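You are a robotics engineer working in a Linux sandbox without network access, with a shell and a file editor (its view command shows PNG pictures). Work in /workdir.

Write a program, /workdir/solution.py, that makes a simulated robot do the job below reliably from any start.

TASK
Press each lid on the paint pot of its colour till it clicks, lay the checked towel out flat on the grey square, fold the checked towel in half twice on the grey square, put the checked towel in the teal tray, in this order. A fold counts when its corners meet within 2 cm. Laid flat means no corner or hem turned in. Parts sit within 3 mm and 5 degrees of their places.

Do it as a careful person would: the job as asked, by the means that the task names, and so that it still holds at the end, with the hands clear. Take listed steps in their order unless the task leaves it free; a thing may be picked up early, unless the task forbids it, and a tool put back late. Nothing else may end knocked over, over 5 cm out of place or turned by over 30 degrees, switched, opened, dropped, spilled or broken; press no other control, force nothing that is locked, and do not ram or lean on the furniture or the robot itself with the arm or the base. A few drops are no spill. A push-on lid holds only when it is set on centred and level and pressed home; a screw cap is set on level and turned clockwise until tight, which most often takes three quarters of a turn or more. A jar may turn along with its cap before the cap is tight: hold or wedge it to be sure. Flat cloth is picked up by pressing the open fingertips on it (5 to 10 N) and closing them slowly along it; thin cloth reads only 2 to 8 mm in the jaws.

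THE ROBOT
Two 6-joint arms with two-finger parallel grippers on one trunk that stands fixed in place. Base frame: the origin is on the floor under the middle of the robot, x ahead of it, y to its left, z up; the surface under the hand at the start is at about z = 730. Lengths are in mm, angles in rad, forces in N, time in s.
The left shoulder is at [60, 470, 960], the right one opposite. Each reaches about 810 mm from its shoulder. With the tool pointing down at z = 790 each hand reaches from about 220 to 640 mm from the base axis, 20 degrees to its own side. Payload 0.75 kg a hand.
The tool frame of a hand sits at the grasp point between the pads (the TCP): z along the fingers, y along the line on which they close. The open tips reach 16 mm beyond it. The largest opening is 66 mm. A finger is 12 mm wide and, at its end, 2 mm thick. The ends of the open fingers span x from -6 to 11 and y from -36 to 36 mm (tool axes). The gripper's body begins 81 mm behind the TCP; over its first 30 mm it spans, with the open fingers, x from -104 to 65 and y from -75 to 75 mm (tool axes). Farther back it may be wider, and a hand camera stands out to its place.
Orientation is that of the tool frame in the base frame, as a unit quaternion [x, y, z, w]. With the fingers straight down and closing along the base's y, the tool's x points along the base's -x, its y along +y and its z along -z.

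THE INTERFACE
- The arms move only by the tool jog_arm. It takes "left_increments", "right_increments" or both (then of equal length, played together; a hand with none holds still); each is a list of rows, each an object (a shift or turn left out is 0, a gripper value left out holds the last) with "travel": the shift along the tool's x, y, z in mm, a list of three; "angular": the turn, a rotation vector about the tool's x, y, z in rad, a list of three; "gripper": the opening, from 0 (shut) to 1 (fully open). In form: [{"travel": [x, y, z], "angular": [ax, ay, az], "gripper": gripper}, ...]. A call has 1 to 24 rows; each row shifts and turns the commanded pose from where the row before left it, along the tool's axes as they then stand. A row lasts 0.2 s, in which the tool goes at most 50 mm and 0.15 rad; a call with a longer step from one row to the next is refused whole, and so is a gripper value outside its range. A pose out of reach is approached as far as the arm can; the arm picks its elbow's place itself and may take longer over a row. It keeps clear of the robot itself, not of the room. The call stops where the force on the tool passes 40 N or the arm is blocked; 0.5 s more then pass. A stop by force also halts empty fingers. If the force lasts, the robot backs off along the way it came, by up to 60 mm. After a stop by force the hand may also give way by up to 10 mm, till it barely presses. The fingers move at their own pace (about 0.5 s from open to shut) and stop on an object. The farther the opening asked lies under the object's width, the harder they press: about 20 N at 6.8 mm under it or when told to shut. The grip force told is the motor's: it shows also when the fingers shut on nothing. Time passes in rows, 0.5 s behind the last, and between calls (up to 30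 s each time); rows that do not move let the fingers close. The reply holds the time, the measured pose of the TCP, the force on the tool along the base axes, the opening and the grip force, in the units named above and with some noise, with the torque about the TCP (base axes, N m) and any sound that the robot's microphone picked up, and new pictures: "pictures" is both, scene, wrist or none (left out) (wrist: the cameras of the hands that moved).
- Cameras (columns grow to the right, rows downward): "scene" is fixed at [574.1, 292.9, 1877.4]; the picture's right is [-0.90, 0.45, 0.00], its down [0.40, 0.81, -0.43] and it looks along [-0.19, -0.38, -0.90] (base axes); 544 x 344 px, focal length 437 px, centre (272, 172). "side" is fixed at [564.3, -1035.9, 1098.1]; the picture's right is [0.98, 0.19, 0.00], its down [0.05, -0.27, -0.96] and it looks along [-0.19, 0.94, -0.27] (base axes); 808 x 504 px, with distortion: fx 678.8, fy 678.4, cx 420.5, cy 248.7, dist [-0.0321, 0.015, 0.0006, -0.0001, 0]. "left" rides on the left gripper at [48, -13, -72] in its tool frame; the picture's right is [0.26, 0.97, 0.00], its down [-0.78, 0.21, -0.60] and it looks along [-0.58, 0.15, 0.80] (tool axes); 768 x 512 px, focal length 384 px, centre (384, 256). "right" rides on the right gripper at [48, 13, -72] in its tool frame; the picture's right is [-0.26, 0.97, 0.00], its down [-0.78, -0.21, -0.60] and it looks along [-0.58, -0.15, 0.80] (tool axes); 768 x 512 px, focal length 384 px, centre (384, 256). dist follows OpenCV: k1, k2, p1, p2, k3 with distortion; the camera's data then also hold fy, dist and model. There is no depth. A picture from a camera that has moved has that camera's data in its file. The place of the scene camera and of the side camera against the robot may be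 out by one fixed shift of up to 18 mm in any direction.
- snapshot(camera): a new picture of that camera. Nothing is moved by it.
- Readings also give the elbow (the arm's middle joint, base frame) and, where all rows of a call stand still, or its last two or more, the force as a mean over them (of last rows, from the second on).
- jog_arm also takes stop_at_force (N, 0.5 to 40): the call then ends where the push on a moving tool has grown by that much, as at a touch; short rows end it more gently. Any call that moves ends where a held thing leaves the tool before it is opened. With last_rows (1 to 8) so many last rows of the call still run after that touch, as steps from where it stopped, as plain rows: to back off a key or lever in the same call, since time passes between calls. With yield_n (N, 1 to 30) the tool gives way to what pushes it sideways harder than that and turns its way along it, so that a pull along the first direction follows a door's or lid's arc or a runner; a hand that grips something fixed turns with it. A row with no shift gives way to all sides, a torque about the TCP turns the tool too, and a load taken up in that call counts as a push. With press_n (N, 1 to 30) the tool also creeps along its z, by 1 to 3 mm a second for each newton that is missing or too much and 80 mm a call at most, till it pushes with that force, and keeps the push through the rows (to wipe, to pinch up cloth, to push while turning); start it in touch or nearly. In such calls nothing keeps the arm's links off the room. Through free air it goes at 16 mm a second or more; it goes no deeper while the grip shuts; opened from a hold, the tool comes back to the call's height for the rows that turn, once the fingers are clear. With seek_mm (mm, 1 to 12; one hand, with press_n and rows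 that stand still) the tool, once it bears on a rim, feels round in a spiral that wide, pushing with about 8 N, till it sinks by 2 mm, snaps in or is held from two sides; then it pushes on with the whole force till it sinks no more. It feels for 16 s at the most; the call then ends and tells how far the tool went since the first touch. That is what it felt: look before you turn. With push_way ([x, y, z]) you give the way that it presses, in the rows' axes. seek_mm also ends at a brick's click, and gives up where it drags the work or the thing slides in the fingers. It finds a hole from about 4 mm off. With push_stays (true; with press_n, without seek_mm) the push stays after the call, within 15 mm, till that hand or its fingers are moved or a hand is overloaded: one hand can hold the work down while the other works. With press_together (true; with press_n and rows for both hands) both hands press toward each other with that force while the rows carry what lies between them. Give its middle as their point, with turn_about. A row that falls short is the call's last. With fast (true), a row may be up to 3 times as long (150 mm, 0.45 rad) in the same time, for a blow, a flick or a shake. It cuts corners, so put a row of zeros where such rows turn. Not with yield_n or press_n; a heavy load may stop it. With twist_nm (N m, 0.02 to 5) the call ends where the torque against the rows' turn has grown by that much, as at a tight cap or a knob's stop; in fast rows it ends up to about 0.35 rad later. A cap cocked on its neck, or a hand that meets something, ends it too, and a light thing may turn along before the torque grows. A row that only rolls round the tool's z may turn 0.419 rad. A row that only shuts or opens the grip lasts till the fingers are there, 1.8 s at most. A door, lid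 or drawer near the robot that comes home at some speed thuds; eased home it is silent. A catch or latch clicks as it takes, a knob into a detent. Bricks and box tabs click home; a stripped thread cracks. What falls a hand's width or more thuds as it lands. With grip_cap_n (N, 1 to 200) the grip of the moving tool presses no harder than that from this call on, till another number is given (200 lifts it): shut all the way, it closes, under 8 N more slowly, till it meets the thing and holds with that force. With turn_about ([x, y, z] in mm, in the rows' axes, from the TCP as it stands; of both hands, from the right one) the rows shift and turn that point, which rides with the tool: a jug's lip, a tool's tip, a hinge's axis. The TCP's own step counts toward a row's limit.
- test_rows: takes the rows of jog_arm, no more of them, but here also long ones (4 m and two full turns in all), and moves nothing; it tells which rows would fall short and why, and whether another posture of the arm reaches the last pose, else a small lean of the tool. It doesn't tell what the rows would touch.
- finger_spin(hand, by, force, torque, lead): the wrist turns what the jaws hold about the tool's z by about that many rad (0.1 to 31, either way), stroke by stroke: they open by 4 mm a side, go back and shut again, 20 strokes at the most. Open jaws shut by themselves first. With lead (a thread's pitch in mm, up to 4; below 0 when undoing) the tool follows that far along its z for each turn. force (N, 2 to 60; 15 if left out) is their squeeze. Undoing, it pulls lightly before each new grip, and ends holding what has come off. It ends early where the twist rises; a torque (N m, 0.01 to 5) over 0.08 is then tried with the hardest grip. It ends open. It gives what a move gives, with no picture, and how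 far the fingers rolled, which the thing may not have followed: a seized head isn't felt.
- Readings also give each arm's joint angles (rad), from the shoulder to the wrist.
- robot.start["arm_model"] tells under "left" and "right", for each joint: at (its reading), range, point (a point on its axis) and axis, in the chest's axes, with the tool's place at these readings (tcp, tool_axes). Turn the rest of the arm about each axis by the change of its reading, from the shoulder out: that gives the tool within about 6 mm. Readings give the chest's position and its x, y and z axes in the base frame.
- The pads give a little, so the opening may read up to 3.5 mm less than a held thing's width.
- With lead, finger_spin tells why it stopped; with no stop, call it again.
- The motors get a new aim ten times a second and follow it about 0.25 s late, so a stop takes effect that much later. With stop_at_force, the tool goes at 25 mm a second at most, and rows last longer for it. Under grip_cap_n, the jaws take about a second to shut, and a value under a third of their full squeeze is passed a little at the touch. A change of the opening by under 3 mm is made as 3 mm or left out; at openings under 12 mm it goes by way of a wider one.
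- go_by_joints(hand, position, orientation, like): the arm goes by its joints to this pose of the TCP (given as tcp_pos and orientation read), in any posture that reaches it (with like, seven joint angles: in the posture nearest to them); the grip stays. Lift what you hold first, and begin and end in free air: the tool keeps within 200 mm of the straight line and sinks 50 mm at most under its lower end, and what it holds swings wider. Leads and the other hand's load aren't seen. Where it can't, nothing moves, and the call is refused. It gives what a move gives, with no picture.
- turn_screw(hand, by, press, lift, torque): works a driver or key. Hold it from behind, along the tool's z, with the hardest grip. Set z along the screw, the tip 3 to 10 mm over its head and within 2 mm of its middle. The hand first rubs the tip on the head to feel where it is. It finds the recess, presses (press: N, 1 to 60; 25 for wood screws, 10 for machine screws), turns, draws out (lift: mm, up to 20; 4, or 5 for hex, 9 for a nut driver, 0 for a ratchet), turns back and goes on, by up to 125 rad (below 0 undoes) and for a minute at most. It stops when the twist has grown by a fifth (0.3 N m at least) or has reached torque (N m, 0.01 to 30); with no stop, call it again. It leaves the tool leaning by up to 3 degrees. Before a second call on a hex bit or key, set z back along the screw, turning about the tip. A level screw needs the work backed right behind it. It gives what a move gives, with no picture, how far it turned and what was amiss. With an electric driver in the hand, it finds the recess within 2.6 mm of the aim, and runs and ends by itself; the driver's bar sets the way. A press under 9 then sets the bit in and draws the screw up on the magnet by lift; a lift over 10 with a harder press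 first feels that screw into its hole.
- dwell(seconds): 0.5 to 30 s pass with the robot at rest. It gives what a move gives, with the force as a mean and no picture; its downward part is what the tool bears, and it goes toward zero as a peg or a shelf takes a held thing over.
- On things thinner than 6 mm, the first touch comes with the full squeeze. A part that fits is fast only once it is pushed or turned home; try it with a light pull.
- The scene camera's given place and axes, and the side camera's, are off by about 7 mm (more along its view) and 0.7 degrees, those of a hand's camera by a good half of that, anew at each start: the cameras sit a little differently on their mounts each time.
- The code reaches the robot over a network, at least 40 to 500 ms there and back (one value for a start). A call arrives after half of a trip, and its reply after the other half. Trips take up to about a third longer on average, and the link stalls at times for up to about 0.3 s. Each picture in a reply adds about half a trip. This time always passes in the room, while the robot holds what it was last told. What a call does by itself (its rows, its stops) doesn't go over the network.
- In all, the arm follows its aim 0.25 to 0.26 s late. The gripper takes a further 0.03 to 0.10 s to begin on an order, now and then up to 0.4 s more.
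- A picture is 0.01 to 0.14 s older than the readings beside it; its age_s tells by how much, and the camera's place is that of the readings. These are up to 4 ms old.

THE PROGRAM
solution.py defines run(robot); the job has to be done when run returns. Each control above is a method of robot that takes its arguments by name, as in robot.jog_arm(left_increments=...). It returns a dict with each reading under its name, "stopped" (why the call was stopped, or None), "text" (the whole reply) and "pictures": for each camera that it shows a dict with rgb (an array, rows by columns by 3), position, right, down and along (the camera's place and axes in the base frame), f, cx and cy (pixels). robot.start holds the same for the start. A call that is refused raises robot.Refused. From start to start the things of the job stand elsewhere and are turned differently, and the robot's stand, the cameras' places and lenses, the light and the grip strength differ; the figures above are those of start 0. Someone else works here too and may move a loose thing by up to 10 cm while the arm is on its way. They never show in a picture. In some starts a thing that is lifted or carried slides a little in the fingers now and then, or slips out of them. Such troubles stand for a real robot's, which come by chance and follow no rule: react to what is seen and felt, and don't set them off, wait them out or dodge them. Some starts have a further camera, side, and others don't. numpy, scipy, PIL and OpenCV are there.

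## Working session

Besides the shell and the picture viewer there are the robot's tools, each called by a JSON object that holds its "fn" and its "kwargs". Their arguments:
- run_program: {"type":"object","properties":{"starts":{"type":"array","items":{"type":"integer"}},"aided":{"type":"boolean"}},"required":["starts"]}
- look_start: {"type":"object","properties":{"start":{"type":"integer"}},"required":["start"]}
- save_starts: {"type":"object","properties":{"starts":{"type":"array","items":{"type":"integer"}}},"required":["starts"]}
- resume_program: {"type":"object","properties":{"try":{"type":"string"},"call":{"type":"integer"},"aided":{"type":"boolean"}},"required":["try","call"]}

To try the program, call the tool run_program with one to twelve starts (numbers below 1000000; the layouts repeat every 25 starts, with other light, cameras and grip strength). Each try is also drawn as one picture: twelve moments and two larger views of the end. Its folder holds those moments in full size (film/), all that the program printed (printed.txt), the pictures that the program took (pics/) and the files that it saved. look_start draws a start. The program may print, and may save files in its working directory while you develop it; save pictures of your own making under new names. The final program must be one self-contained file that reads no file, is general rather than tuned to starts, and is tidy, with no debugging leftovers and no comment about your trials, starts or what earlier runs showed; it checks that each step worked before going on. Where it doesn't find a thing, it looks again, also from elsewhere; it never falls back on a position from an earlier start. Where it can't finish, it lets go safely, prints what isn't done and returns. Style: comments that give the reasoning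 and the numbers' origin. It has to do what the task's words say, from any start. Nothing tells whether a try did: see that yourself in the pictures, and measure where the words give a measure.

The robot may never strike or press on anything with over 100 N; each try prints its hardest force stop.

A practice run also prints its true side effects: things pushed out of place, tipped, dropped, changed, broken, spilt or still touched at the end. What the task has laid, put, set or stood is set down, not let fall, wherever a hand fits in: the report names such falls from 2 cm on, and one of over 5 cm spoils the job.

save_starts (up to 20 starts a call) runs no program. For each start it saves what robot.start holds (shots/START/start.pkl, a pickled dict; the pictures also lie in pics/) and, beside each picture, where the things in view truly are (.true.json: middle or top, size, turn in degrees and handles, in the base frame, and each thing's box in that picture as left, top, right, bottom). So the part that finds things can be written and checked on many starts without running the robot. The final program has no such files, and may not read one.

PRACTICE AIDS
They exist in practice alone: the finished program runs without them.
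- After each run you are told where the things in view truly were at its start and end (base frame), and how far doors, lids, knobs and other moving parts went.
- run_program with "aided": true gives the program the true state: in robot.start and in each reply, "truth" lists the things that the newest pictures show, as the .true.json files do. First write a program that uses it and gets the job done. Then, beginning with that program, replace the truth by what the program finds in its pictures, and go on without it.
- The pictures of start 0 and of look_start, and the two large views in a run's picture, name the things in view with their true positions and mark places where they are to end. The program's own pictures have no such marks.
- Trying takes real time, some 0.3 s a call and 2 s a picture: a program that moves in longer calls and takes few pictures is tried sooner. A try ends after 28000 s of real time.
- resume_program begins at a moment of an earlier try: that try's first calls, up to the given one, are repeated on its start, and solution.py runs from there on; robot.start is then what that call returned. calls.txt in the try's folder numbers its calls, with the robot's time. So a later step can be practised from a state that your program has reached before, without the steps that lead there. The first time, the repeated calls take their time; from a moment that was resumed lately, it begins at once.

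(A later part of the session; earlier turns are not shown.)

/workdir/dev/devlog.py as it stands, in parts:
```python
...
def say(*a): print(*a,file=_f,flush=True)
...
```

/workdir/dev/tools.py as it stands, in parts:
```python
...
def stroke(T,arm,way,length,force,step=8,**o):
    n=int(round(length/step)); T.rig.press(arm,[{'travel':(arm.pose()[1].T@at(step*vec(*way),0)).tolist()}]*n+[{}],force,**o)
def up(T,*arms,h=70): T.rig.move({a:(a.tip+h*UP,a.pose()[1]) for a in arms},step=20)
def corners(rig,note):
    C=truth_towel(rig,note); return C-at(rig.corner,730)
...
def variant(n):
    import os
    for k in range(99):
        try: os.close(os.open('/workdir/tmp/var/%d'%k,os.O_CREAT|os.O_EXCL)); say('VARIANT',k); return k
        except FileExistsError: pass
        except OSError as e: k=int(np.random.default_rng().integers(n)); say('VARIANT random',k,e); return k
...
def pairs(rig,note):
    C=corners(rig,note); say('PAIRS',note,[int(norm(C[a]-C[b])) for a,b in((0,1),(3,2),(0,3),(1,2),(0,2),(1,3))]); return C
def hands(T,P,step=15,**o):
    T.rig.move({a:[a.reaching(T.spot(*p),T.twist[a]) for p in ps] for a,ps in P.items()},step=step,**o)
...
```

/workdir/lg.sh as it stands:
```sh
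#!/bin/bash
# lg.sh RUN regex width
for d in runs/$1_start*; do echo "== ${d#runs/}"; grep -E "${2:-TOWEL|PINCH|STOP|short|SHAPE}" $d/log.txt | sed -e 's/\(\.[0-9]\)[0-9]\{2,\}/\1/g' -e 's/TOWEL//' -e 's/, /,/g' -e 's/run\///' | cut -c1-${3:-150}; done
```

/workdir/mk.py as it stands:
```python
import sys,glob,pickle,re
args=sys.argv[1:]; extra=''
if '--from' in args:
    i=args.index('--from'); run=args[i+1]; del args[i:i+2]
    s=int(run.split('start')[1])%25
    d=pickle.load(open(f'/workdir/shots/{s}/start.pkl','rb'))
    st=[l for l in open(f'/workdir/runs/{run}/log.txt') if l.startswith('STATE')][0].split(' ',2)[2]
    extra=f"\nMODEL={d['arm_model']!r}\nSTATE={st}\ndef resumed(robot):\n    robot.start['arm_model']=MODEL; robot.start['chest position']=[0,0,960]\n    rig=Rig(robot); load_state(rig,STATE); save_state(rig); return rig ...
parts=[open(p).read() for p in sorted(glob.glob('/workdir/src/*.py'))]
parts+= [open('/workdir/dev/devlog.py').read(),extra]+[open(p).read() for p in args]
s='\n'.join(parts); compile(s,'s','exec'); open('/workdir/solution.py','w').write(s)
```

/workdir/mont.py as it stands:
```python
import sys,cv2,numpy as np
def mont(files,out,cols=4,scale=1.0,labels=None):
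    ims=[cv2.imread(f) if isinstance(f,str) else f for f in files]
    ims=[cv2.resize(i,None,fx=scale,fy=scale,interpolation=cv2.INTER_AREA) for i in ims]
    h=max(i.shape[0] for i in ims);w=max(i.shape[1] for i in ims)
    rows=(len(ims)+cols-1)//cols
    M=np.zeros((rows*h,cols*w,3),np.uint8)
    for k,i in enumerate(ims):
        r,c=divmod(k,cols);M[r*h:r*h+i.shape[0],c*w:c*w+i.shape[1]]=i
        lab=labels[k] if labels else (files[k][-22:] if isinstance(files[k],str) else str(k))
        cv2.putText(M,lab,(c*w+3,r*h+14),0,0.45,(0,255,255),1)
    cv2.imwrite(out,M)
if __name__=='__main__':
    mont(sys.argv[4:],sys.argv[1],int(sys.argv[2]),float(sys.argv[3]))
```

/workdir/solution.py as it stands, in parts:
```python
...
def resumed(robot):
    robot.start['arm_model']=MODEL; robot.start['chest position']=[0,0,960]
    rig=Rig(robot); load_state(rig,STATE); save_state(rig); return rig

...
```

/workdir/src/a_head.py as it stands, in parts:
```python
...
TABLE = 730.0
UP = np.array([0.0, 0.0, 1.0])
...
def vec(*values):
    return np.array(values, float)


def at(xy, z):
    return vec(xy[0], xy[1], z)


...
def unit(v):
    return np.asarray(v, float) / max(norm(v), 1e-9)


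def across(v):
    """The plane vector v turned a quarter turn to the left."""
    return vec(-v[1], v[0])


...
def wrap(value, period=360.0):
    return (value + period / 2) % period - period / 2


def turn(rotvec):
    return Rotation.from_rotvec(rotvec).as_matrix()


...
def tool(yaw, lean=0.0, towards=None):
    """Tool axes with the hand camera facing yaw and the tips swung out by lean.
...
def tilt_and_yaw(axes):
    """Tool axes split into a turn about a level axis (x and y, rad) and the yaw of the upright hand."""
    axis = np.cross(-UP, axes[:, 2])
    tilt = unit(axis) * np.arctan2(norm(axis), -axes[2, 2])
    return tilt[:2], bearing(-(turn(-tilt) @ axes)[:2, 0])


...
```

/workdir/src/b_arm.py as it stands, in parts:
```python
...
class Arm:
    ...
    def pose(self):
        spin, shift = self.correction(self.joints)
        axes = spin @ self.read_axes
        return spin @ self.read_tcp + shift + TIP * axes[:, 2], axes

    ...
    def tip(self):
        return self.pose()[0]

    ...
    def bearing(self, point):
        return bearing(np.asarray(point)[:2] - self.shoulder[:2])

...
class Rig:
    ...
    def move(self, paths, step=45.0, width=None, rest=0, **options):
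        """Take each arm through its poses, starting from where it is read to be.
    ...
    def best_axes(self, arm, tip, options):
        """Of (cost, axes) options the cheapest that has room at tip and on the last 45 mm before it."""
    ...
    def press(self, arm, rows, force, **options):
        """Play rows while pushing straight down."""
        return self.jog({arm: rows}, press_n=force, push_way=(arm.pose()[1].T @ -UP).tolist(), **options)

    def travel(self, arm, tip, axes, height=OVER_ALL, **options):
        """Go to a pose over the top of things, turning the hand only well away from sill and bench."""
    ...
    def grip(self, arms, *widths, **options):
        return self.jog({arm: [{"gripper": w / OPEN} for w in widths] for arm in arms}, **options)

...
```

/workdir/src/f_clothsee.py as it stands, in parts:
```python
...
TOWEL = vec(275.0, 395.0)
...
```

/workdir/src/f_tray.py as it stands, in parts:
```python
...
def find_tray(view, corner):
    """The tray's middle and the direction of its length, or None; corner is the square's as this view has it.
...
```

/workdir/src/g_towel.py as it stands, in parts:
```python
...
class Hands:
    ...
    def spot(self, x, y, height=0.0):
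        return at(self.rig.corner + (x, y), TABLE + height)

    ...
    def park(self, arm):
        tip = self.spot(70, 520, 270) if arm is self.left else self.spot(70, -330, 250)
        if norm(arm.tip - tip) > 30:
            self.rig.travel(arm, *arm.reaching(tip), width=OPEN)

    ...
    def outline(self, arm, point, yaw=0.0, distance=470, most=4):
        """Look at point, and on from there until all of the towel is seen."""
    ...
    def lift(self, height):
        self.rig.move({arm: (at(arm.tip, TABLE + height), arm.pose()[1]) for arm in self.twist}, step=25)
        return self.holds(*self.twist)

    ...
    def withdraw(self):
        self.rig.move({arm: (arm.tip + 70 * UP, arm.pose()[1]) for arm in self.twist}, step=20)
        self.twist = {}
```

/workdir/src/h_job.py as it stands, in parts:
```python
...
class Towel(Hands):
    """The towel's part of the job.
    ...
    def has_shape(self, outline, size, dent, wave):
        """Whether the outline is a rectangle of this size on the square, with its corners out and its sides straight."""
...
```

View /workdir/tmp/m.png

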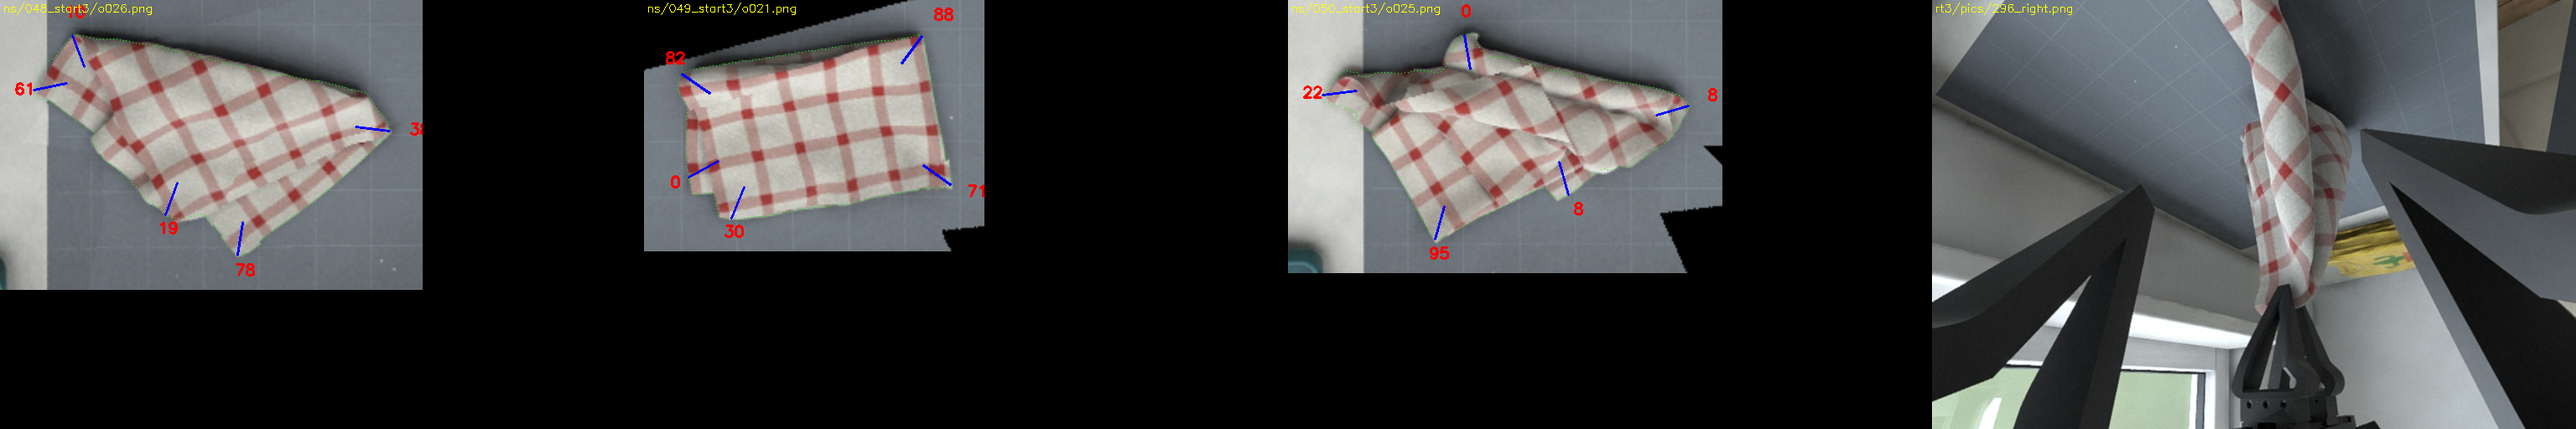

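```bash
cd /workdir && cat >> dev/tools.py <<'E'
def rpinch(T,arm,edge,inward,yaw,depth=44,opening=54,force=10,roll=5,lean=0):
    rig=T.rig; xy=vec(*edge)+(depth-opening/2)*inward; p=T.spot(*xy)
    axes=turn(at(-across(inward),0)*np.radians(roll))@tool(yaw,lean)
    rig.travel(arm,p+45*UP,axes,height=TABLE+90,width=opening)
    for h,step in((17,12),(6,8)):
        if rig.move({arm:(p+h*UP,axes)},step=step,stop_at_force=16)['stopped']: break
    rig.press(arm,[{}]*4,force)
    step=(arm.pose()[1].T@at(inward*opening/8,0)).tolist()
    rig.press(arm,[{'gripper':0,'travel':step}]+[{'travel':step}]*3+[{},{}],force,grip_cap_n=16)
    rig.move({arm:(arm.tip+16*UP,axes)},step=10,width=0)
    say('PINCH',arm.name,xy,arm.tip[:2]-rig.corner,arm.width,arm.squeeze); T.twist[arm]=tilt_and_yaw(axes)[1]
E
cat > dev/e34.py <<'E'
def run(robot):
    rig=resumed(robot); T=Towel(rig); L,R=rig.left,rig.right; V=variant(3); T.park(R)
    C=corners(rig,'strip')[:,:2]; r,l=(C[0]+C[1])/2,(C[2]+C[3])/2; ey=unit(l-r); ex=-across(ey); b=bearing(ex)
    rpinch(T,L,l-66*ex,-ey,b); pairs(rig,'pinched'); p=L.tip[:2]-rig.corner; q=r-66*ex+34*ey
    hands(T,{L:[(*(p+f*(q-p)),z) for f,z in((0.15,80),(0.5,140),(0.8,90),(1,22))]},18,rest=2); pairs(rig,'over')
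    rig.grip([L],30); T.withdraw(); pairs(rig,'hooked'); T.outline(L,T.spot(150,90),-90,220,1)
    x=q[0]; ax=tool(-90,30)
    if V==0:
        rig.move({L:[(T.spot(x,150,50),ax),(T.spot(x,140,13),ax)]},step=15,width=64); rig.move({L:(T.spot(x,-30,10),ax)},step=8); up(T,L)
    elif V==1:
        a,c=tool(-90,35),tool(90,35)
        rig.move({L:[(T.spot(x,205,50),a),(T.spot(x,200,14),a)]},step=15,width=50); rig.press(L,[{}]*4,10,push_stays=True)
        rig.travel(R,T.spot(x,95,55),c,width=64); rig.move({R:(T.spot(x,105,15),c)},step=10); rig.press(R,[{}]*4,2)
        stroke(T,R,(0,-1),128,2); up(T,R); up(T,L); T.park(R)
    else:
        rig.move({L:[(T.spot(x,130,50),ax),(T.spot(x,120,14),ax)]},step=15,width=64); rig.press(L,[{}]*4,1); stroke(T,L,(0,-1),136,1); up(T,L)
    pairs(rig,'fold2'); T.has_shape(T.outline(L,T.spot(150,100),0,300,1),TOWEL/2,18,14)
E
rm -rf tmp/var/*; python3 mk.py dev/tools.py dev/e34.py --from 027_start3
```

```text
(no output)
```

{"fn": "resume_program", "kwargs": {"try": "031_start3", "call": 237, "aided": true}}

```text
start 3: the program ran to its end; ended at 505 s after 22 calls; force stops 0; side effects: none; picture: runs/051_start3/film.png
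truly, at the start (base frame, mm): four-pot paint set middle [448.0, -371.0, 750.0], turned -88.0 degrees; blue paint lid middle [410.0, -449.0, 735.0], turned -44.0 degrees; yellow paint lid middle [282.0, -402.0, 735.0], turned 35.0 degrees; purple paint lid middle [263.0, -271.0, 735.0], turned -177.0 degrees; orange paint lid middle [469.0, -273.0, 735.0], turned -80.0 degrees; checked towel middle [346.0, -118.0, 747.0], its own corners [[270.0, 24.0, 749.0], [266.0, -66.0, 731.0], [480.0, -183.0, 731.0], [465.0, -134.0, 733.0]], 24% lying open; grey square top [480.0, 295.0, 730.0], turned -90.0 degrees; towel tray top [622.0, -160.0, 734.0], turned -90.0 degrees; teal tray middle [622.0, -160.0, 742.0], turned -90.0 degrees
truly, at the end (base frame, mm): four-pot paint set middle [448.0, -371.0, 750.0], turned -88.0 degrees; blue paint lid middle [410.0, -449.0, 735.0], turned -44.0 degrees; yellow paint lid middle [282.0, -402.0, 735.0], turned 35.0 degrees; purple paint lid middle [263.0, -271.0, 735.0], turned -177.0 degrees; orange paint lid middle [469.0, -273.0, 735.0], turned -80.0 degrees; checked towel middle [386.0, 26.0, 735.0], its own corners [[458.0, -52.0, 731.0], [456.0, -53.0, 732.0], [451.0, -69.0, 738.0], [439.0, -82.0, 739.0]], 27% lying open; grey square top [480.0, 295.0, 730.0], turned -90.0 degrees; towel tray top [622.0, -160.0, 734.0], turned -90.0 degrees; teal tray middle [622.0, -160.0, 742.0], turned -90.0 degrees
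```

{"fn": "resume_program", "kwargs": {"try": "031_start3", "call": 237, "aided": true}}

```text
start 3: the program ran to its end; ended at 517 s after 28 calls; force stops 0; side effects: none; picture: runs/052_start3/film.png
truly, at the start (base frame, mm): four-pot paint set middle [448.0, -371.0, 750.0], turned -88.0 degrees; blue paint lid middle [410.0, -449.0, 735.0], turned -44.0 degrees; yellow paint lid middle [282.0, -402.0, 735.0], turned 35.0 degrees; purple paint lid middle [263.0, -271.0, 735.0], turned -177.0 degrees; orange paint lid middle [469.0, -273.0, 735.0], turned -80.0 degrees; checked towel middle [346.0, -118.0, 747.0], its own corners [[270.0, 24.0, 749.0], [266.0, -66.0, 731.0], [480.0, -183.0, 731.0], [465.0, -134.0, 733.0]], 24% lying open; grey square top [480.0, 295.0, 730.0], turned -90.0 degrees; towel tray top [622.0, -160.0, 734.0], turned -90.0 degrees; teal tray middle [622.0, -160.0, 742.0], turned -90.0 degrees
truly, at the end (base frame, mm): four-pot paint set middle [448.0, -371.0, 750.0], turned -88.0 degrees; blue paint lid middle [410.0, -449.0, 735.0], turned -44.0 degrees; yellow paint lid middle [282.0, -402.0, 735.0], turned 35.0 degrees; purple paint lid middle [263.0, -271.0, 735.0], turned -177.0 degrees; orange paint lid middle [469.0, -273.0, 735.0], turned -80.0 degrees; checked towel middle [379.0, 15.0, 735.0], its own corners [[433.0, -78.0, 731.0], [432.0, -79.0, 732.0], [424.0, -94.0, 741.0], [423.0, -87.0, 747.0]], 26% lying open; grey square top [480.0, 295.0, 730.0], turned -90.0 degrees; towel tray top [622.0, -160.0, 734.0], turned -90.0 degrees; teal tray middle [622.0, -160.0, 742.0], turned -90.0 degrees
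```

{"fn": "resume_program", "kwargs": {"try": "031_start3", "call": 237, "aided": true}}

```text
start 3: the program ran to its end; ended at 505 s after 23 calls; force stops 0; side effects: none; picture: runs/053_start3/film.png
truly, at the start (base frame, mm): four-pot paint set middle [448.0, -371.0, 750.0], turned -88.0 degrees; blue paint lid middle [410.0, -449.0, 735.0], turned -44.0 degrees; yellow paint lid middle [282.0, -402.0, 735.0], turned 35.0 degrees; purple paint lid middle [263.0, -271.0, 735.0], turned -177.0 degrees; orange paint lid middle [469.0, -273.0, 735.0], turned -80.0 degrees; checked towel middle [346.0, -118.0, 747.0], its own corners [[270.0, 24.0, 749.0], [266.0, -66.0, 731.0], [480.0, -183.0, 731.0], [465.0, -134.0, 733.0]], 24% lying open; grey square top [480.0, 295.0, 730.0], turned -90.0 degrees; towel tray top [622.0, -160.0, 734.0], turned -90.0 degrees; teal tray middle [622.0, -160.0, 742.0], turned -90.0 degrees
truly, at the end (base frame, mm): four-pot paint set middle [448.0, -371.0, 750.0], turned -88.0 degrees; blue paint lid middle [410.0, -449.0, 735.0], turned -44.0 degrees; yellow paint lid middle [282.0, -402.0, 735.0], turned 35.0 degrees; purple paint lid middle [263.0, -271.0, 735.0], turned -177.0 degrees; orange paint lid middle [469.0, -273.0, 735.0], turned -80.0 degrees; checked towel middle [397.0, 28.0, 735.0], its own corners [[463.0, -55.0, 731.0], [461.0, -57.0, 732.0], [455.0, -72.0, 739.0], [456.0, -65.0, 752.0]], 26% lying open; grey square top [480.0, 295.0, 730.0], turned -90.0 degrees; towel tray top [622.0, -160.0, 734.0], turned -90.0 degrees; teal tray middle [622.0, -160.0, 742.0], turned -90.0 degrees
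```

```bash
cd /workdir; for r in 051 052 053; do ./lg.sh $r 'VARI|TOWEL|PINCH|PAIRS f|STOP|short|SHAPE|Error' | sed 's/edges.*//'; done; python3 mont.py tmp/m.png 3 1 $(for r in 051 052 053; do ls runs/${r}_start*/o*.png | head -1; done) $(for r in 051 052 053; do ls runs/${r}_start*/o*.png | tail -1; done)
```

```text
== 051_start3
VARIANT 0
#1  strip [[215,15,5],[214,14,6],[221,408,3],[218,410,1]] 0.51 742.0 
PINCH left [153.3 392.8] [156.5 366.4] 4.9 19.3
#8  pinched [[214,24,5],[213,23,6],[212,396,10],[204,400,3]] 0.47 768.0 
#11  over [[215,23,2],[213,22,3],[211,68,27],[205,74,25]] 0.25 779.0 
#14  hooked [[215,23,1],[213,22,2],[209,10,13],[208,25,18]] 0.26 756.0 
#20  fold2 [[228,-67,1],[226,-68,2],[221,-84,8],[209,-97,9]] 0.27 754.0 
PAIRS fold2 [2,17,36,17,19,34]
SHAPE [137.5 197.5] off [ 69.5  25.3 -86.3   9.7] dent 51.1 wave 65.8 area 0.65 [  94.3 -102.4] [231.9 109. ]
== 052_start3
VARIANT 1
#1  strip [[215,15,5],[214,14,6],[221,408,3],[218,410,1]] 0.51 742.0 
PINCH left [153.3 392.8] [158.1 366.4] 4.6 23.5
#8  pinched [[214,23,5],[213,22,6],[217,393,11],[206,399,5]] 0.47 767.0 
#11  over [[214,23,3],[212,21,4],[209,70,20],[202,78,17]] 0.25 780.0 
#14  hooked [[215,22,1],[213,21,2],[208,6,11],[206,21,21]] 0.26 756.0 
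#26  fold2 [[203,-93,1],[202,-94,2],[194,-109,11],[193,-102,17]] 0.26 753.0 
PAIRS fold2 [1,9,20,19,20,19]
SHAPE [137.5 197.5] off [  0.3 -59.   43.1  -5.4] dent 44.2 wave 18.2 area 0.61 [  93.2 -106.6] [233. 109.]
== 053_start3
VARIANT 2
#1  strip [[215,15,5],[214,14,6],[221,408,3],[218,410,1]] 0.51 742.0 
PINCH left [153.3 392.8] [158.1 366.4] 4.6 23.5
#8  pinched [[214,23,5],[213,22,6],[217,393,11],[206,399,5]] 0.47 767.0 
#11  over [[214,23,4],[212,21,5],[209,67,23],[201,79,14]] 0.25 779.0 
#14  hooked [[215,22,1],[213,21,2],[207,6,10],[206,21,23]] 0.26 756.0 
#21  fold2 [[233,-70,1],[231,-72,2],[225,-87,9],[226,-80,22]] 0.26 752.0 
PAIRS fold2 [3,14,24,17,20,22]
SHAPE [137.5 197.5] off [  17.  -105.8   78.    45.3] dent 35.4 wave 34.6 area 0.72 [ 97.7 -93.3] [246.5 110.5]
```

View /workdir/tmp/m.png

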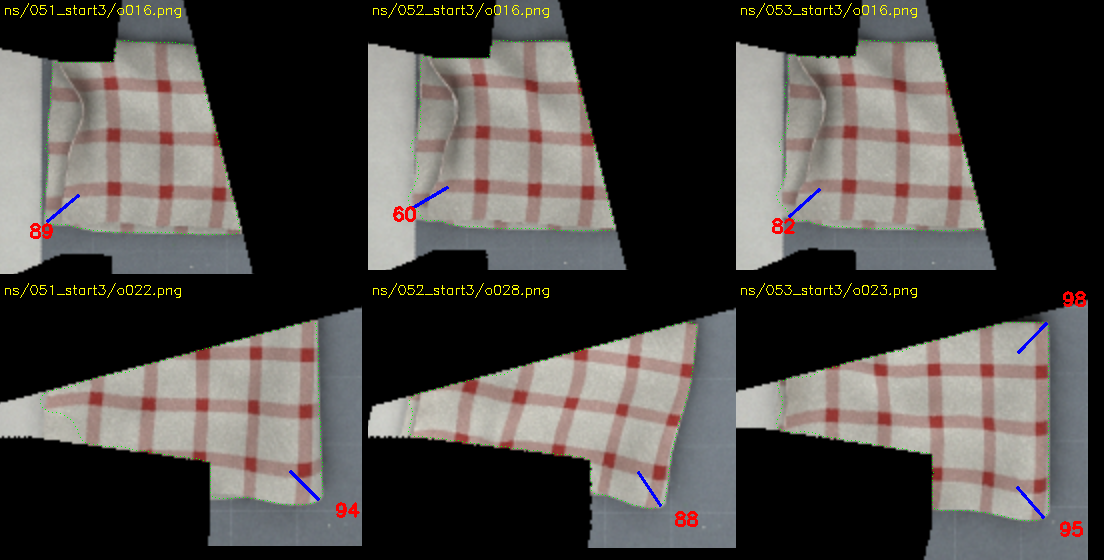

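```bash
cd /workdir && grep -A12 'PAIRS hung3' runs/044_start3/log.txt | cut -c1-200; sed -n '/hooked/,$p' runs/052_start3/log.txt | cut -c1-170 | head -24
```

```text
PAIRS hung3 [33, 14, 30, 58, 41, 43]
#35 run/transport/carry r t=528/224 [613.8   6.5 912.6] roll 30.4 lean 49 F [0 0 1] w 5.1 14.8 
#36 run/transport/carry r t=533/252 [ 622.6 -200.7  799.6] roll 4.3 lean 12 F [-15   3  19] w 5.1 14.4 
#37 TOWEL laid3 [[441, -74, 5], [389, -49, 12], [446, -110, 8], [437, -102, 8]] 0.23 831.0 edges [58.1 83.6 12.  28.4]
PAIRS laid3 [58, 12, 28, 83, 36, 71]
#38 transport/release_crease/grip r t=534/259 [ 623.6 -203.   800. ] roll 4.0 lean 12 F [-15   6  23] w 14.3 0.0 
#39 run/transport/release_crease r t=535/261 [ 623.5 -225.8  800.4] roll 4.1 lean 11 F [ 6 12 15] w 14.3 0.2 
#40 transport/release_crease/withdraw r t=537/262 [ 622.2 -255.6  829.3] roll 3.1 lean 7 F [-3 -1 -1] w 14.3 0.0 
#41 TOWEL tray [[441, -74, 5], [388, -49, 12], [445, -110, 9], [437, -102, 8]] 0.28 765.0 edges [59.  83.5 11.4 28.4]
PAIRS tray [59, 11, 28, 83, 36, 72]
#42 outline/view_of/travel r t=540/265 [ 561.7 -183.   921.4] roll -0.3 lean 9 F [-6 -3 -1] w 65.9 0.0 
#43 outline/view_of/look r t=540/267 [ 563.2 -182.5  921.4] roll -0.4 lean 10 F [-8 -2 -2] w 65.9 0.0 
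OUTLINE 43 27418 [([478, -255], 65)]
#14 TOWEL hooked [[215, 22, 1], [213, 21, 2], [208, 6, 11], [206, 21, 21]] 0.26 756.0 edges [ 2.4 18.2 18.1 22. ]
PAIRS hooked [2, 18, 21, 18, 20, 20]
#15 outline/view_of/travel l t=489/73 [372.8 114.9 855.5] roll 0.2 lean 0 F [ 4 -5 -1] w 65.9 0.1 
#16 outline/view_of/look l t=490/75 [372.7 115.  855.6] roll 0.2 lean 0 F [ 3 -5 -2] w 65.9 0.1 
OUTLINE 16 17961 [([205, 0], 60)]
#17 run l t=494/82 [368.8 216.5 746.6] roll -0.4 lean 36 F [-2  2  2] w 49.4 0.1 
#18 run/press l t=495/89 [373.3 213.1 737.2] roll -0.1 lean 37 F [-6  3 17] w 49.7 1.6 
#19 run/travel r t=498/98 [370.4 110.8 771.7] roll 0.3 lean 33 F [-2 -4  1] w 65.9 0.1 
#20 run r t=500/102 [372.6 126.2 747. ] roll 0.0 lean 35 F [-3 -5  3] w 65.9 0.1 
#21 run/press r t=502/110 [372.8 127.9 738.7] roll -0.4 lean 36 F [ 0 -2  2] w 62.1 0.9 
#22 run/stroke/press r t=506/127 [364.6   6.2 737.5] roll -0.0 lean 36 F [4 5 6] w 62.1 0.1 
#23 run/up r t=507/132 [364.4  -0.2 810.5] roll 0.0 lean 36 F [ 1  0 -3] w 62.1 0.0 
#24 run/up l t=509/133 [369.4 216.2 800.7] roll -0.2 lean 36 F [ 0  0 -2] w 49.4 0.0 
#25 run/park/travel r t=512/136 [ 294.2 -309.6  980.3] roll 0.7 lean 1 F [3 2 1] w 65.9 0.2 
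#26 TOWEL fold2 [[203, -93, 1], [202, -94, 2], [194, -109, 11], [193, -102, 17]] 0.26 753.0 edges [ 1.7 19.2  9.3 20.9]
PAIRS fold2 [1, 9, 20, 19, 20, 19]
#27 outline/view_of/travel l t=516/142 [349.2 121.9 929. ] roll 0.3 lean 0 F [-3  3 -1] w 65.9 0.1 
#28 outline/view_of/look l t=517/144 [349.1 121.1 929.3] roll 0.4 lean 0 F [-3  4 -1] w 65.9 0.1 
OUTLINE 28 16503 [([230, 82], 88)]
SHAPE [137.5 197.5] off [  0.3 -59.   43.1  -5.4] dent 44.2 wave 18.2 area 0.61 [  93.2 -106.6] [233. 109.]
```

```bash
cd /workdir && cat > tmp/t1.py <<'E'
import json,glob
for s in range(25):
    T={}
    for f in glob.glob(f'shots/{s}/pics/*.true.json')+glob.glob(f'shots/{s}/*.true.json'):
        d=json.load(open(f)); d=d if isinstance(d,list) else d.get('things',d)
        for t in d: T[t['name']]=t
    sq=T['grey square']['top']; c=(sq[0]-250,sq[1]-280); t=T.get('teal tray'); p=T.get('four-pot paint set')
    print(s,c,[round(t['middle'][0]),round(t['middle'][1])],[round(t['middle'][0]-c[0]),round(t['middle'][1]-c[1])],{k:v for k,v in t.items() if 'turn' in k},p and [round(p['middle'][0]-c[0]),round(p['middle'][1]-c[1])], sorted(n for n in T if not any(w in n for w in('lid','towel','tray','square','paint')))[:4])
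E
python3 tmp/t1.py | cut -c1-200
```

```text
Traceback (most recent call last):
  File "/workdir/tmp/t1.py", line 8, in <module>
    print(s,c,[round(t['middle'][0]),round(t['middle'][1])],[round(t['middle'][0]-c[0]),round(t['middle'][1]-c[1])],{k:v for k,v in t.items() if 'turn' in k},p and [round(p['middle'][0]-c[0]),round(p['middle'][1]-c[1])], sorted(n for n in T if not any(w in n for w in('lid','towel','tray','square','paint')))[:4])
                     ~^^^^^^^^^^
KeyError: 'middle'
```

```bash
cd /workdir && cat > tmp/t1.py <<'E'
import json,glob
for s in range(25):
    T={}
    for f in glob.glob(f'shots/{s}/pics/*.true.json')+glob.glob(f'shots/{s}/*.true.json'):
        d=json.load(open(f)); d=d if isinstance(d,list) else d.get('things',d)
        for t in d: T[t['name']]=t
    if s==0: print(T['teal tray'])
    P=lambda t:t.get('middle') or t.get('top') or t.get('pos')
    sq=T['grey square']['top']; c=(sq[0]-250,sq[1]-280); t=T.get('teal tray') or T.get('towel tray'); p=T.get('four-pot paint set')
    print(s,c,[round(P(t)[0]),round(P(t)[1])],[round(P(t)[0]-c[0]),round(P(t)[1]-c[1])],{k:v for k,v in t.items() if 'turn' in k},p and [round(P(p)[0]-c[0]),round(P(p)[1]-c[1])])
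E
python3 tmp/t1.py | cut -c1-300
```

```text
{'name': 'teal tray', 'centre': [572.0, -260.0, 742.0], 'size': [280.0, 215.0, 25.0], 'yaw': -90.0, 'tilt': 0, 'foot_top_z': [730.0, 755.0], 'box': [0, 223, 225, 381]}Traceback (most recent call last):
  File "/workdir/tmp/t1.py", line 10, in <module>
    print(s,c,[round(P(t)[0]),round(P(t)[1])],[round(P(t)[0]-c[0]),round(P(t)[1]-c[1])],{k:v for k,v in t.items() if 'turn' in k},p and [round(P(p)[0]-c[0]),round(P(p)[1]-c[1])])
                     ~~~~^^^
TypeError: 'NoneType' object is not subscriptable
```

```bash
cd /workdir && sed -i "s/t.get('middle') or/t.get('centre') or/; s/'turn' in k/'yaw' in k/; /if s==0/d" tmp/t1.py && python3 tmp/t1.py | cut -c1-300
```

```text
0 (180.0, -85.0) [572, -260] [392, -175] {'yaw': -90.0} [231, -432]
1 (230.0, -85.0) [622, -260] [392, -175] {'yaw': -90.0} [161, -394]
2 (230.0, -85.0) [588, -212] [358, -127] {'yaw': -77.0} [145, -439]
3 (230.0, 15.0) [622, -160] [392, -175] {'yaw': -90.0} [218, -386]
4 (230.0, -85.0) [618, -293] [388, -208] {'yaw': -90.0} [153, -434]
5 (230.0, -85.0) [622, -260] [392, -175] {'yaw': -90.0} [118, -424]
6 (230.0, -85.0) [622, -260] [392, -175] {'yaw': -90.0} [228, -437]
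7 (230.0, -85.0) [604, -170] [374, -85] {'yaw': -86.0} [123, -424]
8 (280.0, -35.0) [669, -220] [389, -185] {'yaw': -91.0} [264, -412]
9 (230.0, -85.0) [600, -249] [370, -164] {'yaw': -82.0} [192, -402]
10 (280.0, -35.0) [671, -240] [391, -205] {'yaw': -89.0} [139, -419]
11 (230.0, -85.0) [620, -223] [390, -138] {'yaw': -90.0} [152, -422]
12 (230.0, 15.0) [600, -104] [370, -119] {'yaw': -93.0} [177, -427]
13 (230.0, 15.0) [611, -136] [381, -151] {'yaw': -88.0} [191, -433]
14 (230.0, -85.0) [588, -218] [358, -133] {'yaw': -95.0} [181, -438]
15 (230.0, -35.0) [568, -249] [338, -214] {'yaw': -90.0} [194, -427]
16 (230.0, -85.0) [622, -260] [392, -175] {'yaw': -90.0} [169, -429]
17 (280.0, -35.0) [667, -243] [387, -208] {'yaw': -89.0} [162, -430]
18 (230.0, -85.0) [622, -260] [392, -175] {'yaw': -90.0} [149, -420]
19 (230.0, 15.0) [588, -90] [358, -105] {'yaw': -94.0} [192, -430]
20 (230.0, -85.0) [567, -189] [337, -104] {'yaw': -86.0} [114, -444]
21 (280.0, -35.0) [672, -210] [392, -175] {'yaw': -90.0} [174, -431]
22 (230.0, -35.0) [568, -135] [338, -100] {'yaw': -83.0} [159, -436]
23 (280.0, 65.0) [624, -70] [344, -135] {'yaw': -79.0} [107, -432]
24 (230.0, -35.0) [569, -151] [339, -116] {'yaw': -90.0} [273, -429]
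```

```bash
cd /workdir && cat >> dev/tools.py <<'E'
def pose_at(T,arm,tip,yaw):
    b=arm.bearing(tip)
    return tip,T.rig.best_axes(arm,tip,[(lean+abs(k)*3,tool(yaw,lean,b+k*20)) for lean in range(0,66,5) for k in (0,-1,1,-2,2)])
def unhook(T,arm,xy,out,roll=6,force=8):
    rig=T.rig; p=T.spot(*xy); axes=turn(at(-across(out),0)*np.radians(roll))@tool(wrap(bearing(out)+90,180))
    rig.travel(arm,p+45*UP,axes,height=TABLE+50,width=0)
    for h,step in((20,12),(10,8)):
        if rig.move({arm:(p+h*UP,axes)},step=step,stop_at_force=16)['stopped']: break
    rig.press(arm,[{}]*4,force); step=(arm.pose()[1].T@at(out*8,0)).tolist()
    rig.press(arm,[{'gripper':(k+1)/4,'travel':step} for k in range(4)]+[{},{}],force,grip_cap_n=200)
    up(T,arm,h=50)
def to_tray(T,edge,ey,roll=7,depth=46):
    rig=T.rig; R=T.right; T.park(T.left)
    rpinch(T,R,edge,ey,bearing(ey)-90,depth,56,10,roll); pairs(rig,'pinched3')
    T.lift(210); pairs(rig,'hung3')
    middle,way=T.tray; way=way*np.sign(way[1]); middle=middle-rig.corner+15*across(way); yaw=bearing(way)-90
    rig.move({R:[pose_at(T,R,T.spot(*(middle+s*way),h),yaw) for s,h in((130,215),(115,180))]},step=20,rest=2)
    rig.move({R:[pose_at(T,R,T.spot(*(middle+s*way),h),yaw) for s,h in((30,125),(-90,20))]},step=15); pairs(rig,'laid3')
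    rig.grip([R],44); T.withdraw(); pairs(rig,'tray'); T.outline(R,T.tray[0],0,400,1)
E
cat > dev/e35.py <<'E'
def run(robot):
    rig=resumed(robot); T=Towel(rig); L,R=rig.left,rig.right; V=variant(3); T.park(R); T.find_tray()
    C=corners(rig,'strip')[:,:2]; r,l=(C[0]+C[1])/2,(C[2]+C[3])/2; ey=unit(l-r); ex=-across(ey); b=bearing(ex)
    depth=[44,44,38][V]
    rpinch(T,L,l-66*ex,-ey,b,depth,depth+10); pairs(rig,'pinched'); p=L.tip[:2]-rig.corner; q=p-(299+(44-depth))*ey
    hands(T,{L:[(*(p+f*(q-p)),z) for f,z in((0.15,80),(0.5,140),(0.8,90),(1,[22,38,22][V]))]},18,rest=2); pairs(rig,'over')
    if V==0: rig.grip([L],30); T.withdraw(); pairs(rig,'hooked'); unhook(T,L,q+32*ey,-ey)
    elif V==1: rig.grip([L],66); T.withdraw()
    else: rig.grip([L],24); rig.move({L:(L.tip+at(-30*ey,0),L.pose()[1])},step=10); T.withdraw()
    C=pairs(rig,'fold2'); T.has_shape(T.outline(L,T.spot(150,100),0,380,1),TOWEL/2,18,14)
    to_tray(T,vec(C[0,0]-66,C[:,1].min()),ey)
E
rm -rf tmp/var/*; python3 mk.py dev/tools.py dev/e35.py --from 027_start3
```

```text
(no output)
```

{"fn": "resume_program", "kwargs": {"try": "031_start3", "call": 237, "aided": true}}

```text
start 3: the program ran to its end; ended at 531 s after 42 calls; force stops 0; side effects: none; picture: runs/054_start3/film.png
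truly, at the start (base frame, mm): four-pot paint set middle [448.0, -371.0, 750.0], turned -88.0 degrees; blue paint lid middle [410.0, -449.0, 735.0], turned -44.0 degrees; yellow paint lid middle [282.0, -402.0, 735.0], turned 35.0 degrees; purple paint lid middle [263.0, -271.0, 735.0], turned -177.0 degrees; orange paint lid middle [469.0, -273.0, 735.0], turned -80.0 degrees; checked towel middle [346.0, -118.0, 747.0], its own corners [[270.0, 24.0, 749.0], [266.0, -66.0, 731.0], [480.0, -183.0, 731.0], [465.0, -134.0, 733.0]], 24% lying open; grey square top [480.0, 295.0, 730.0], turned -90.0 degrees; towel tray top [622.0, -160.0, 734.0], turned -90.0 degrees; teal tray middle [622.0, -160.0, 742.0], turned -90.0 degrees
truly, at the end (base frame, mm): four-pot paint set middle [448.0, -371.0, 750.0], turned -88.0 degrees; blue paint lid middle [410.0, -449.0, 735.0], turned -44.0 degrees; yellow paint lid middle [282.0, -402.0, 735.0], turned 35.0 degrees; purple paint lid middle [263.0, -271.0, 735.0], turned -177.0 degrees; orange paint lid middle [469.0, -273.0, 735.0], turned -80.0 degrees; checked towel middle [613.0, -171.0, 742.0], its own corners [[638.0, -268.0, 739.0], [640.0, -262.0, 737.0], [663.0, -271.0, 735.0], [672.0, -267.0, 742.0]], 25% lying open; grey square top [480.0, 295.0, 730.0], turned -90.0 degrees; towel tray top [622.0, -160.0, 734.0], turned -90.0 degrees; teal tray middle [622.0, -160.0, 742.0], turned -90.0 degrees; yellow t-shirt middle [447.0, 699.0, 782.0], its own corners (two of the hem, then the upper outer ends) [[544.0, 730.0, 779.0], [541.0, 666.0, 785.0], [475.0, 644.0, 780.0], [468.0, 755.0, 780.0]], the middle of its top edge [546.0, 700.0, 777.0], 27% lying open; folded yellow t-shirt middle [465.0, 693.0, 760.0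], turned -89.0 degrees; folded yellow t-shirt middle [460.0, 697.0, 740.0], turned -91.0 degrees
```

{"fn": "resume_program", "kwargs": {"try": "031_start3", "call": 237, "aided": true}}

```text
start 3: the program ran to its end; ended at 520 s after 35 calls; force stops 0; side effects: none; picture: runs/055_start3/film.png
truly, at the start (base frame, mm): four-pot paint set middle [448.0, -371.0, 750.0], turned -88.0 degrees; blue paint lid middle [410.0, -449.0, 735.0], turned -44.0 degrees; yellow paint lid middle [282.0, -402.0, 735.0], turned 35.0 degrees; purple paint lid middle [263.0, -271.0, 735.0], turned -177.0 degrees; orange paint lid middle [469.0, -273.0, 735.0], turned -80.0 degrees; checked towel middle [346.0, -118.0, 747.0], its own corners [[270.0, 24.0, 749.0], [266.0, -66.0, 731.0], [480.0, -183.0, 731.0], [465.0, -134.0, 733.0]], 24% lying open; grey square top [480.0, 295.0, 730.0], turned -90.0 degrees; towel tray top [622.0, -160.0, 734.0], turned -90.0 degrees; teal tray middle [622.0, -160.0, 742.0], turned -90.0 degrees
truly, at the end (base frame, mm): four-pot paint set middle [448.0, -371.0, 750.0], turned -88.0 degrees; blue paint lid middle [410.0, -449.0, 735.0], turned -44.0 degrees; yellow paint lid middle [282.0, -402.0, 735.0], turned 35.0 degrees; purple paint lid middle [263.0, -271.0, 735.0], turned -177.0 degrees; orange paint lid middle [469.0, -273.0, 735.0], turned -80.0 degrees; checked towel middle [607.0, -158.0, 750.0], its own corners [[608.0, -87.0, 740.0], [607.0, -229.0, 736.0], [621.0, -268.0, 735.0], [660.0, -268.0, 735.0]], 23% lying open; grey square top [480.0, 295.0, 730.0], turned -90.0 degrees; towel tray top [622.0, -160.0, 734.0], turned -90.0 degrees; teal tray middle [622.0, -160.0, 742.0],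 turned -90.0 degrees; yellow t-shirt middle [447.0, 699.0, 782.0], its own corners (two of the hem, then the upper outer ends) [[544.0, 730.0, 779.0], [541.0, 666.0, 785.0], [475.0, 644.0, 780.0], [468.0, 755.0, 780.0]], the middle of its top edge [546.0, 700.0, 777.0], 27% lying open; folded yellow t-shirt middle [465.0, 693.0, 760.0], turned -89.0 degrees; folded yellow t-shirt middle [460.0, 697.0, 740.0], turned -91.0 degrees
```

{"fn": "resume_program", "kwargs": {"try": "031_start3", "call": 237, "aided": true}}

```text
start 3: the program ran to its end; ended at 527 s after 36 calls; force stops 0; side effects: none; picture: runs/056_start3/film.png
truly, at the start (base frame, mm): four-pot paint set middle [448.0, -371.0, 750.0], turned -88.0 degrees; blue paint lid middle [410.0, -449.0, 735.0], turned -44.0 degrees; yellow paint lid middle [282.0, -402.0, 735.0], turned 35.0 degrees; purple paint lid middle [263.0, -271.0, 735.0], turned -177.0 degrees; orange paint lid middle [469.0, -273.0, 735.0], turned -80.0 degrees; checked towel middle [346.0, -118.0, 747.0], its own corners [[270.0, 24.0, 749.0], [266.0, -66.0, 731.0], [480.0, -183.0, 731.0], [465.0, -134.0, 733.0]], 24% lying open; grey square top [480.0, 295.0, 730.0], turned -90.0 degrees; towel tray top [622.0, -160.0, 734.0], turned -90.0 degrees; teal tray middle [622.0, -160.0, 742.0], turned -90.0 degrees
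truly, at the end (base frame, mm): four-pot paint set middle [448.0, -371.0, 750.0], turned -88.0 degrees; blue paint lid middle [410.0, -449.0, 735.0], turned -44.0 degrees; yellow paint lid middle [282.0, -402.0, 735.0], turned 35.0 degrees; purple paint lid middle [263.0, -271.0, 735.0], turned -177.0 degrees; orange paint lid middle [469.0, -273.0, 735.0], turned -80.0 degrees; checked towel middle [615.0, -185.0, 744.0], its own corners [[621.0, -267.0, 749.0], [650.0, -279.0, 735.0], [660.0, -280.0, 755.0], [658.0, -278.0, 763.0]], 24% lying open; grey square top [480.0, 295.0, 730.0], turned -90.0 degrees; towel tray top [622.0, -160.0, 734.0], turned -90.0 degrees; teal tray middle [622.0, -160.0, 742.0], turned -90.0 degrees; yellow t-shirt middle [447.0, 699.0, 782.0], its own corners (two of the hem, then the upper outer ends) [[544.0, 730.0, 779.0], [541.0, 666.0, 785.0], [475.0, 644.0, 780.0], [468.0, 755.0, 780.0]], the middle of its top edge [546.0, 700.0, 777.0], 27% lying open; folded yellow t-shirt middle [465.0, 693.0, 760.0], turned -89.0 degrees; folded yellow t-shirt middle [460.0, 697.0, 740.0], turned -91.0 degrees
```

```bash
cd /workdir; for r in 054 055 056; do ./lg.sh $r 'VARI|TOWEL|PINCH|PAIRS (f|t)|STOP|short|SHAPE|Error' | sed 's/edges.*//'; done; python3 mont.py tmp/m.png 3 1 $(for r in 054 055 056; do ls runs/${r}_start*/o*.png | head -1; done) $(for r in 054 055 056; do ls runs/${r}_start*/o*.png | tail -1; done)
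```

```text
== 054_start3
VARIANT 0
#1  strip [[215,15,5],[214,14,6],[221,408,3],[218,410,1]] 0.51 742.0 
PINCH left [153.3 392.8] [158.1 366.1] 3.5 17.2
#8  pinched [[215,20,5],[214,20,6],[220,383,23],[213,393,15]] 0.48 770.0 
#11  over [[215,20,5],[213,19,6],[213,86,21],[207,95,13]] 0.27 779.0 
#14  hooked [[215,20,3],[214,19,4],[210,20,15],[212,38,20]] 0.27 755.0 
#21  fold2 [[225,21,3],[223,20,4],[220,20,13],[223,36,14]] 0.27 752.0 
PAIRS fold2 [2,16,18,9,11,18]
SHAPE [137.5 197.5] off [2.4 0.7 7.2 3.9] dent 5.2 wave 2.3 area 1.06 [93.1 16. ] [239.  221.5]
#29 to_tray/rpinch/press r t=511/114 [383.   62.4 731.5] roll 8.3 lean 8 F [ -7 -11  11] w 28.1 2.2  right hand out of reach,approached as far as the 
PINCH right [159.2  39. ] [159.3  45.6] 5.1 15.4
#31  pinched3 [[216,24,16],[209,24,17],[208,26,29],[218,35,35]] 0.25 765.0 
#33  hung3 [[196,-6,210],[206,16,227],[214,31,240],[224,36,240]] 0.1 970.0 
#36  laid3 [[409,-281,19],[402,-274,20],[424,-269,55],[434,-257,59]] 0.23 789.0 
#39  tray [[408,-283,9],[410,-277,7],[433,-286,5],[442,-282,12]] 0.25 761.0 
PAIRS tray [6,12,34,24,25,32]
== 055_start3
VARIANT 1
#1  strip [[215,15,5],[214,14,6],[221,408,3],[218,410,1]] 0.51 742.0 
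PINCH left [153.3 392.8] [157.1 366.5] 4.6 27.7
#8  pinched [[214,24,5],[213,23,6],[216,387,7],[204,405,1]] 0.47 766.0 
#11  over [[215,24,5],[213,22,6],[215,87,29],[205,100,14]] 0.26 795.0 
#14  fold2 [[215,23,3],[213,22,4],[211,19,14],[216,33,16]] 0.26 755.0 
PAIRS fold2 [2,15,16,10,12,16]
SHAPE [137.5 197.5] off [ 0.7 -2.7  6.4  3.8] dent 11.3 wave 4.6 area 1.04 [83.1 17.5] [231.5 221.5]
#22 to_tray/rpinch/press r t=500/89 [376.3  73.7 736.6] roll 8.9 lean 9 F [-5 -9  1] w 31.9 0.1  right hand out of reach,approached as far as the arm 
PINCH right [149.2  38. ] [152.4  52.5] 5.1 8.0
#24  pinched3 [[212,34,7],[210,35,13],[207,34,23],[216,45,30]] 0.25 760.0 
#26  hung3 [[209,19,188],[206,16,202],[208,23,218],[216,27,220]] 0.1 952.0 
#29  laid3 [[378,-102,10],[377,-245,5],[383,-278,19],[443,-265,45]] 0.22 776.0 
#32  tray [[378,-102,10],[377,-244,6],[391,-283,5],[430,-283,5]] 0.23 775.0 
PAIRS tray [142,39,188,41,181,65]
== 056_start3
VARIANT 2
#1  strip [[215,15,5],[214,14,6],[221,408,3],[218,410,1]] 0.51 742.0 
PINCH left [153.3 395.8] [159.7 372. ] 3.2 16.9
#8  pinched [[215,15,5],[214,14,6],[209,369,50],[194,383,40]] 0.48 780.0 
#11  over [[216,15,5],[214,14,6],[201,50,51],[189,69,46]] 0.27 781.0 
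#15  fold2 [[216,14,4],[214,13,5],[208,23,11],[202,26,12]] 0.27 749.0 
PAIRS fold2 [2,6,20,13,13,19]
SHAPE [137.5 197.5] off [10.7  5.1  4.9  4.9] dent 17.8 wave 10.9 area 1.07 [80.  11.5] [233.  218.5]
#23 to_tray/rpinch/press r t=506/92 [377.6  62.9 732.1] roll 7.4 lean 7 F [ -8 -15  14] w 41.3 2.5  right hand out of reach,approached as far as the a
PINCH right [150.2  32. ] [152.7  46.3] 13.8 0.5
#25  pinched3 [[204,16,5],[200,14,10],[205,33,39],[199,40,45]] 0.24 775.0 
#27  hung3 [[200,15,201],[204,13,211],[208,32,244],[202,38,250]] 0.07 980.0 
#30  laid3 [[376,-267,32],[387,-278,27],[424,-259,67],[417,-256,71]] 0.21 801.0 
#33  tray [[391,-282,19],[420,-294,5],[430,-295,25],[428,-293,33]] 0.24 767.0 
PAIRS tray [34,8,41,22,41,29]
```

View /workdir/tmp/m.png

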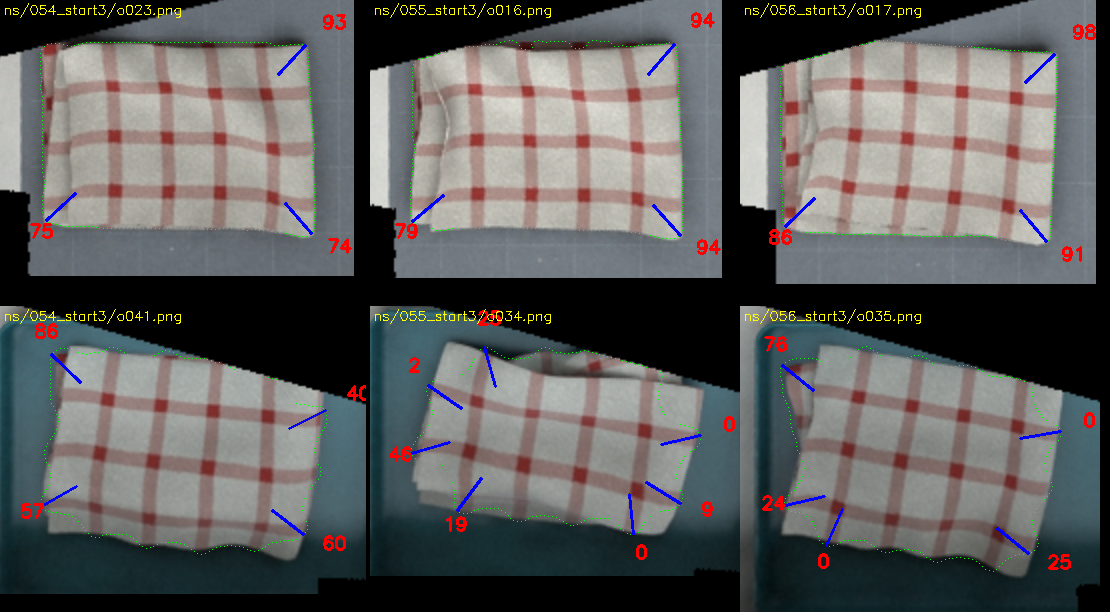

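```bash
cd /workdir && cp -r src src_old1 && grep -h SHAPE runs/031_start3/log.txt runs/030_start3/log.txt; grep -h STOP runs/0[2-5]*/log.txt | sed 's/.*STOP//' | cut -c1-60 | sort | uniq -c | sort -rn | head; grep -l -i "moved by\|someone" runs/*/printed.txt | head -3; grep -h "^lid " runs/0{12,13,14}_*/log.txt | python3 -c "
import sys,re,numpy as np
for l in sys.stdin:
    v=re.findall(r'-?\d+\.\d*',l)
    if len(v)<6: print(l.strip()); continue
    v=np.array(v,float)
    if np.hypot(*(v[:2]-v[3:5]))>6: print(l.strip())
"
```

```text
SHAPE [137.5 395. ] off [ 1.8  2.1  4.9 -0.6] dent 6.7 wave 1.9 area 1.03 [85.3 11.5] [228.5 413.5]
SHAPE [275. 395.] off [-5.9 -5.1  6.3 -1.8] dent 6.8 wave 3.7 area 0.99 [33.6 14.5] [314.  414.9]
     16   the held thing left the tool; the commanded
      1   the force on the tool passed its limit at 4
      1   the force on the tool changed by as much as
      1   the arm was blocked (arm near the robot's b left hand out 
```

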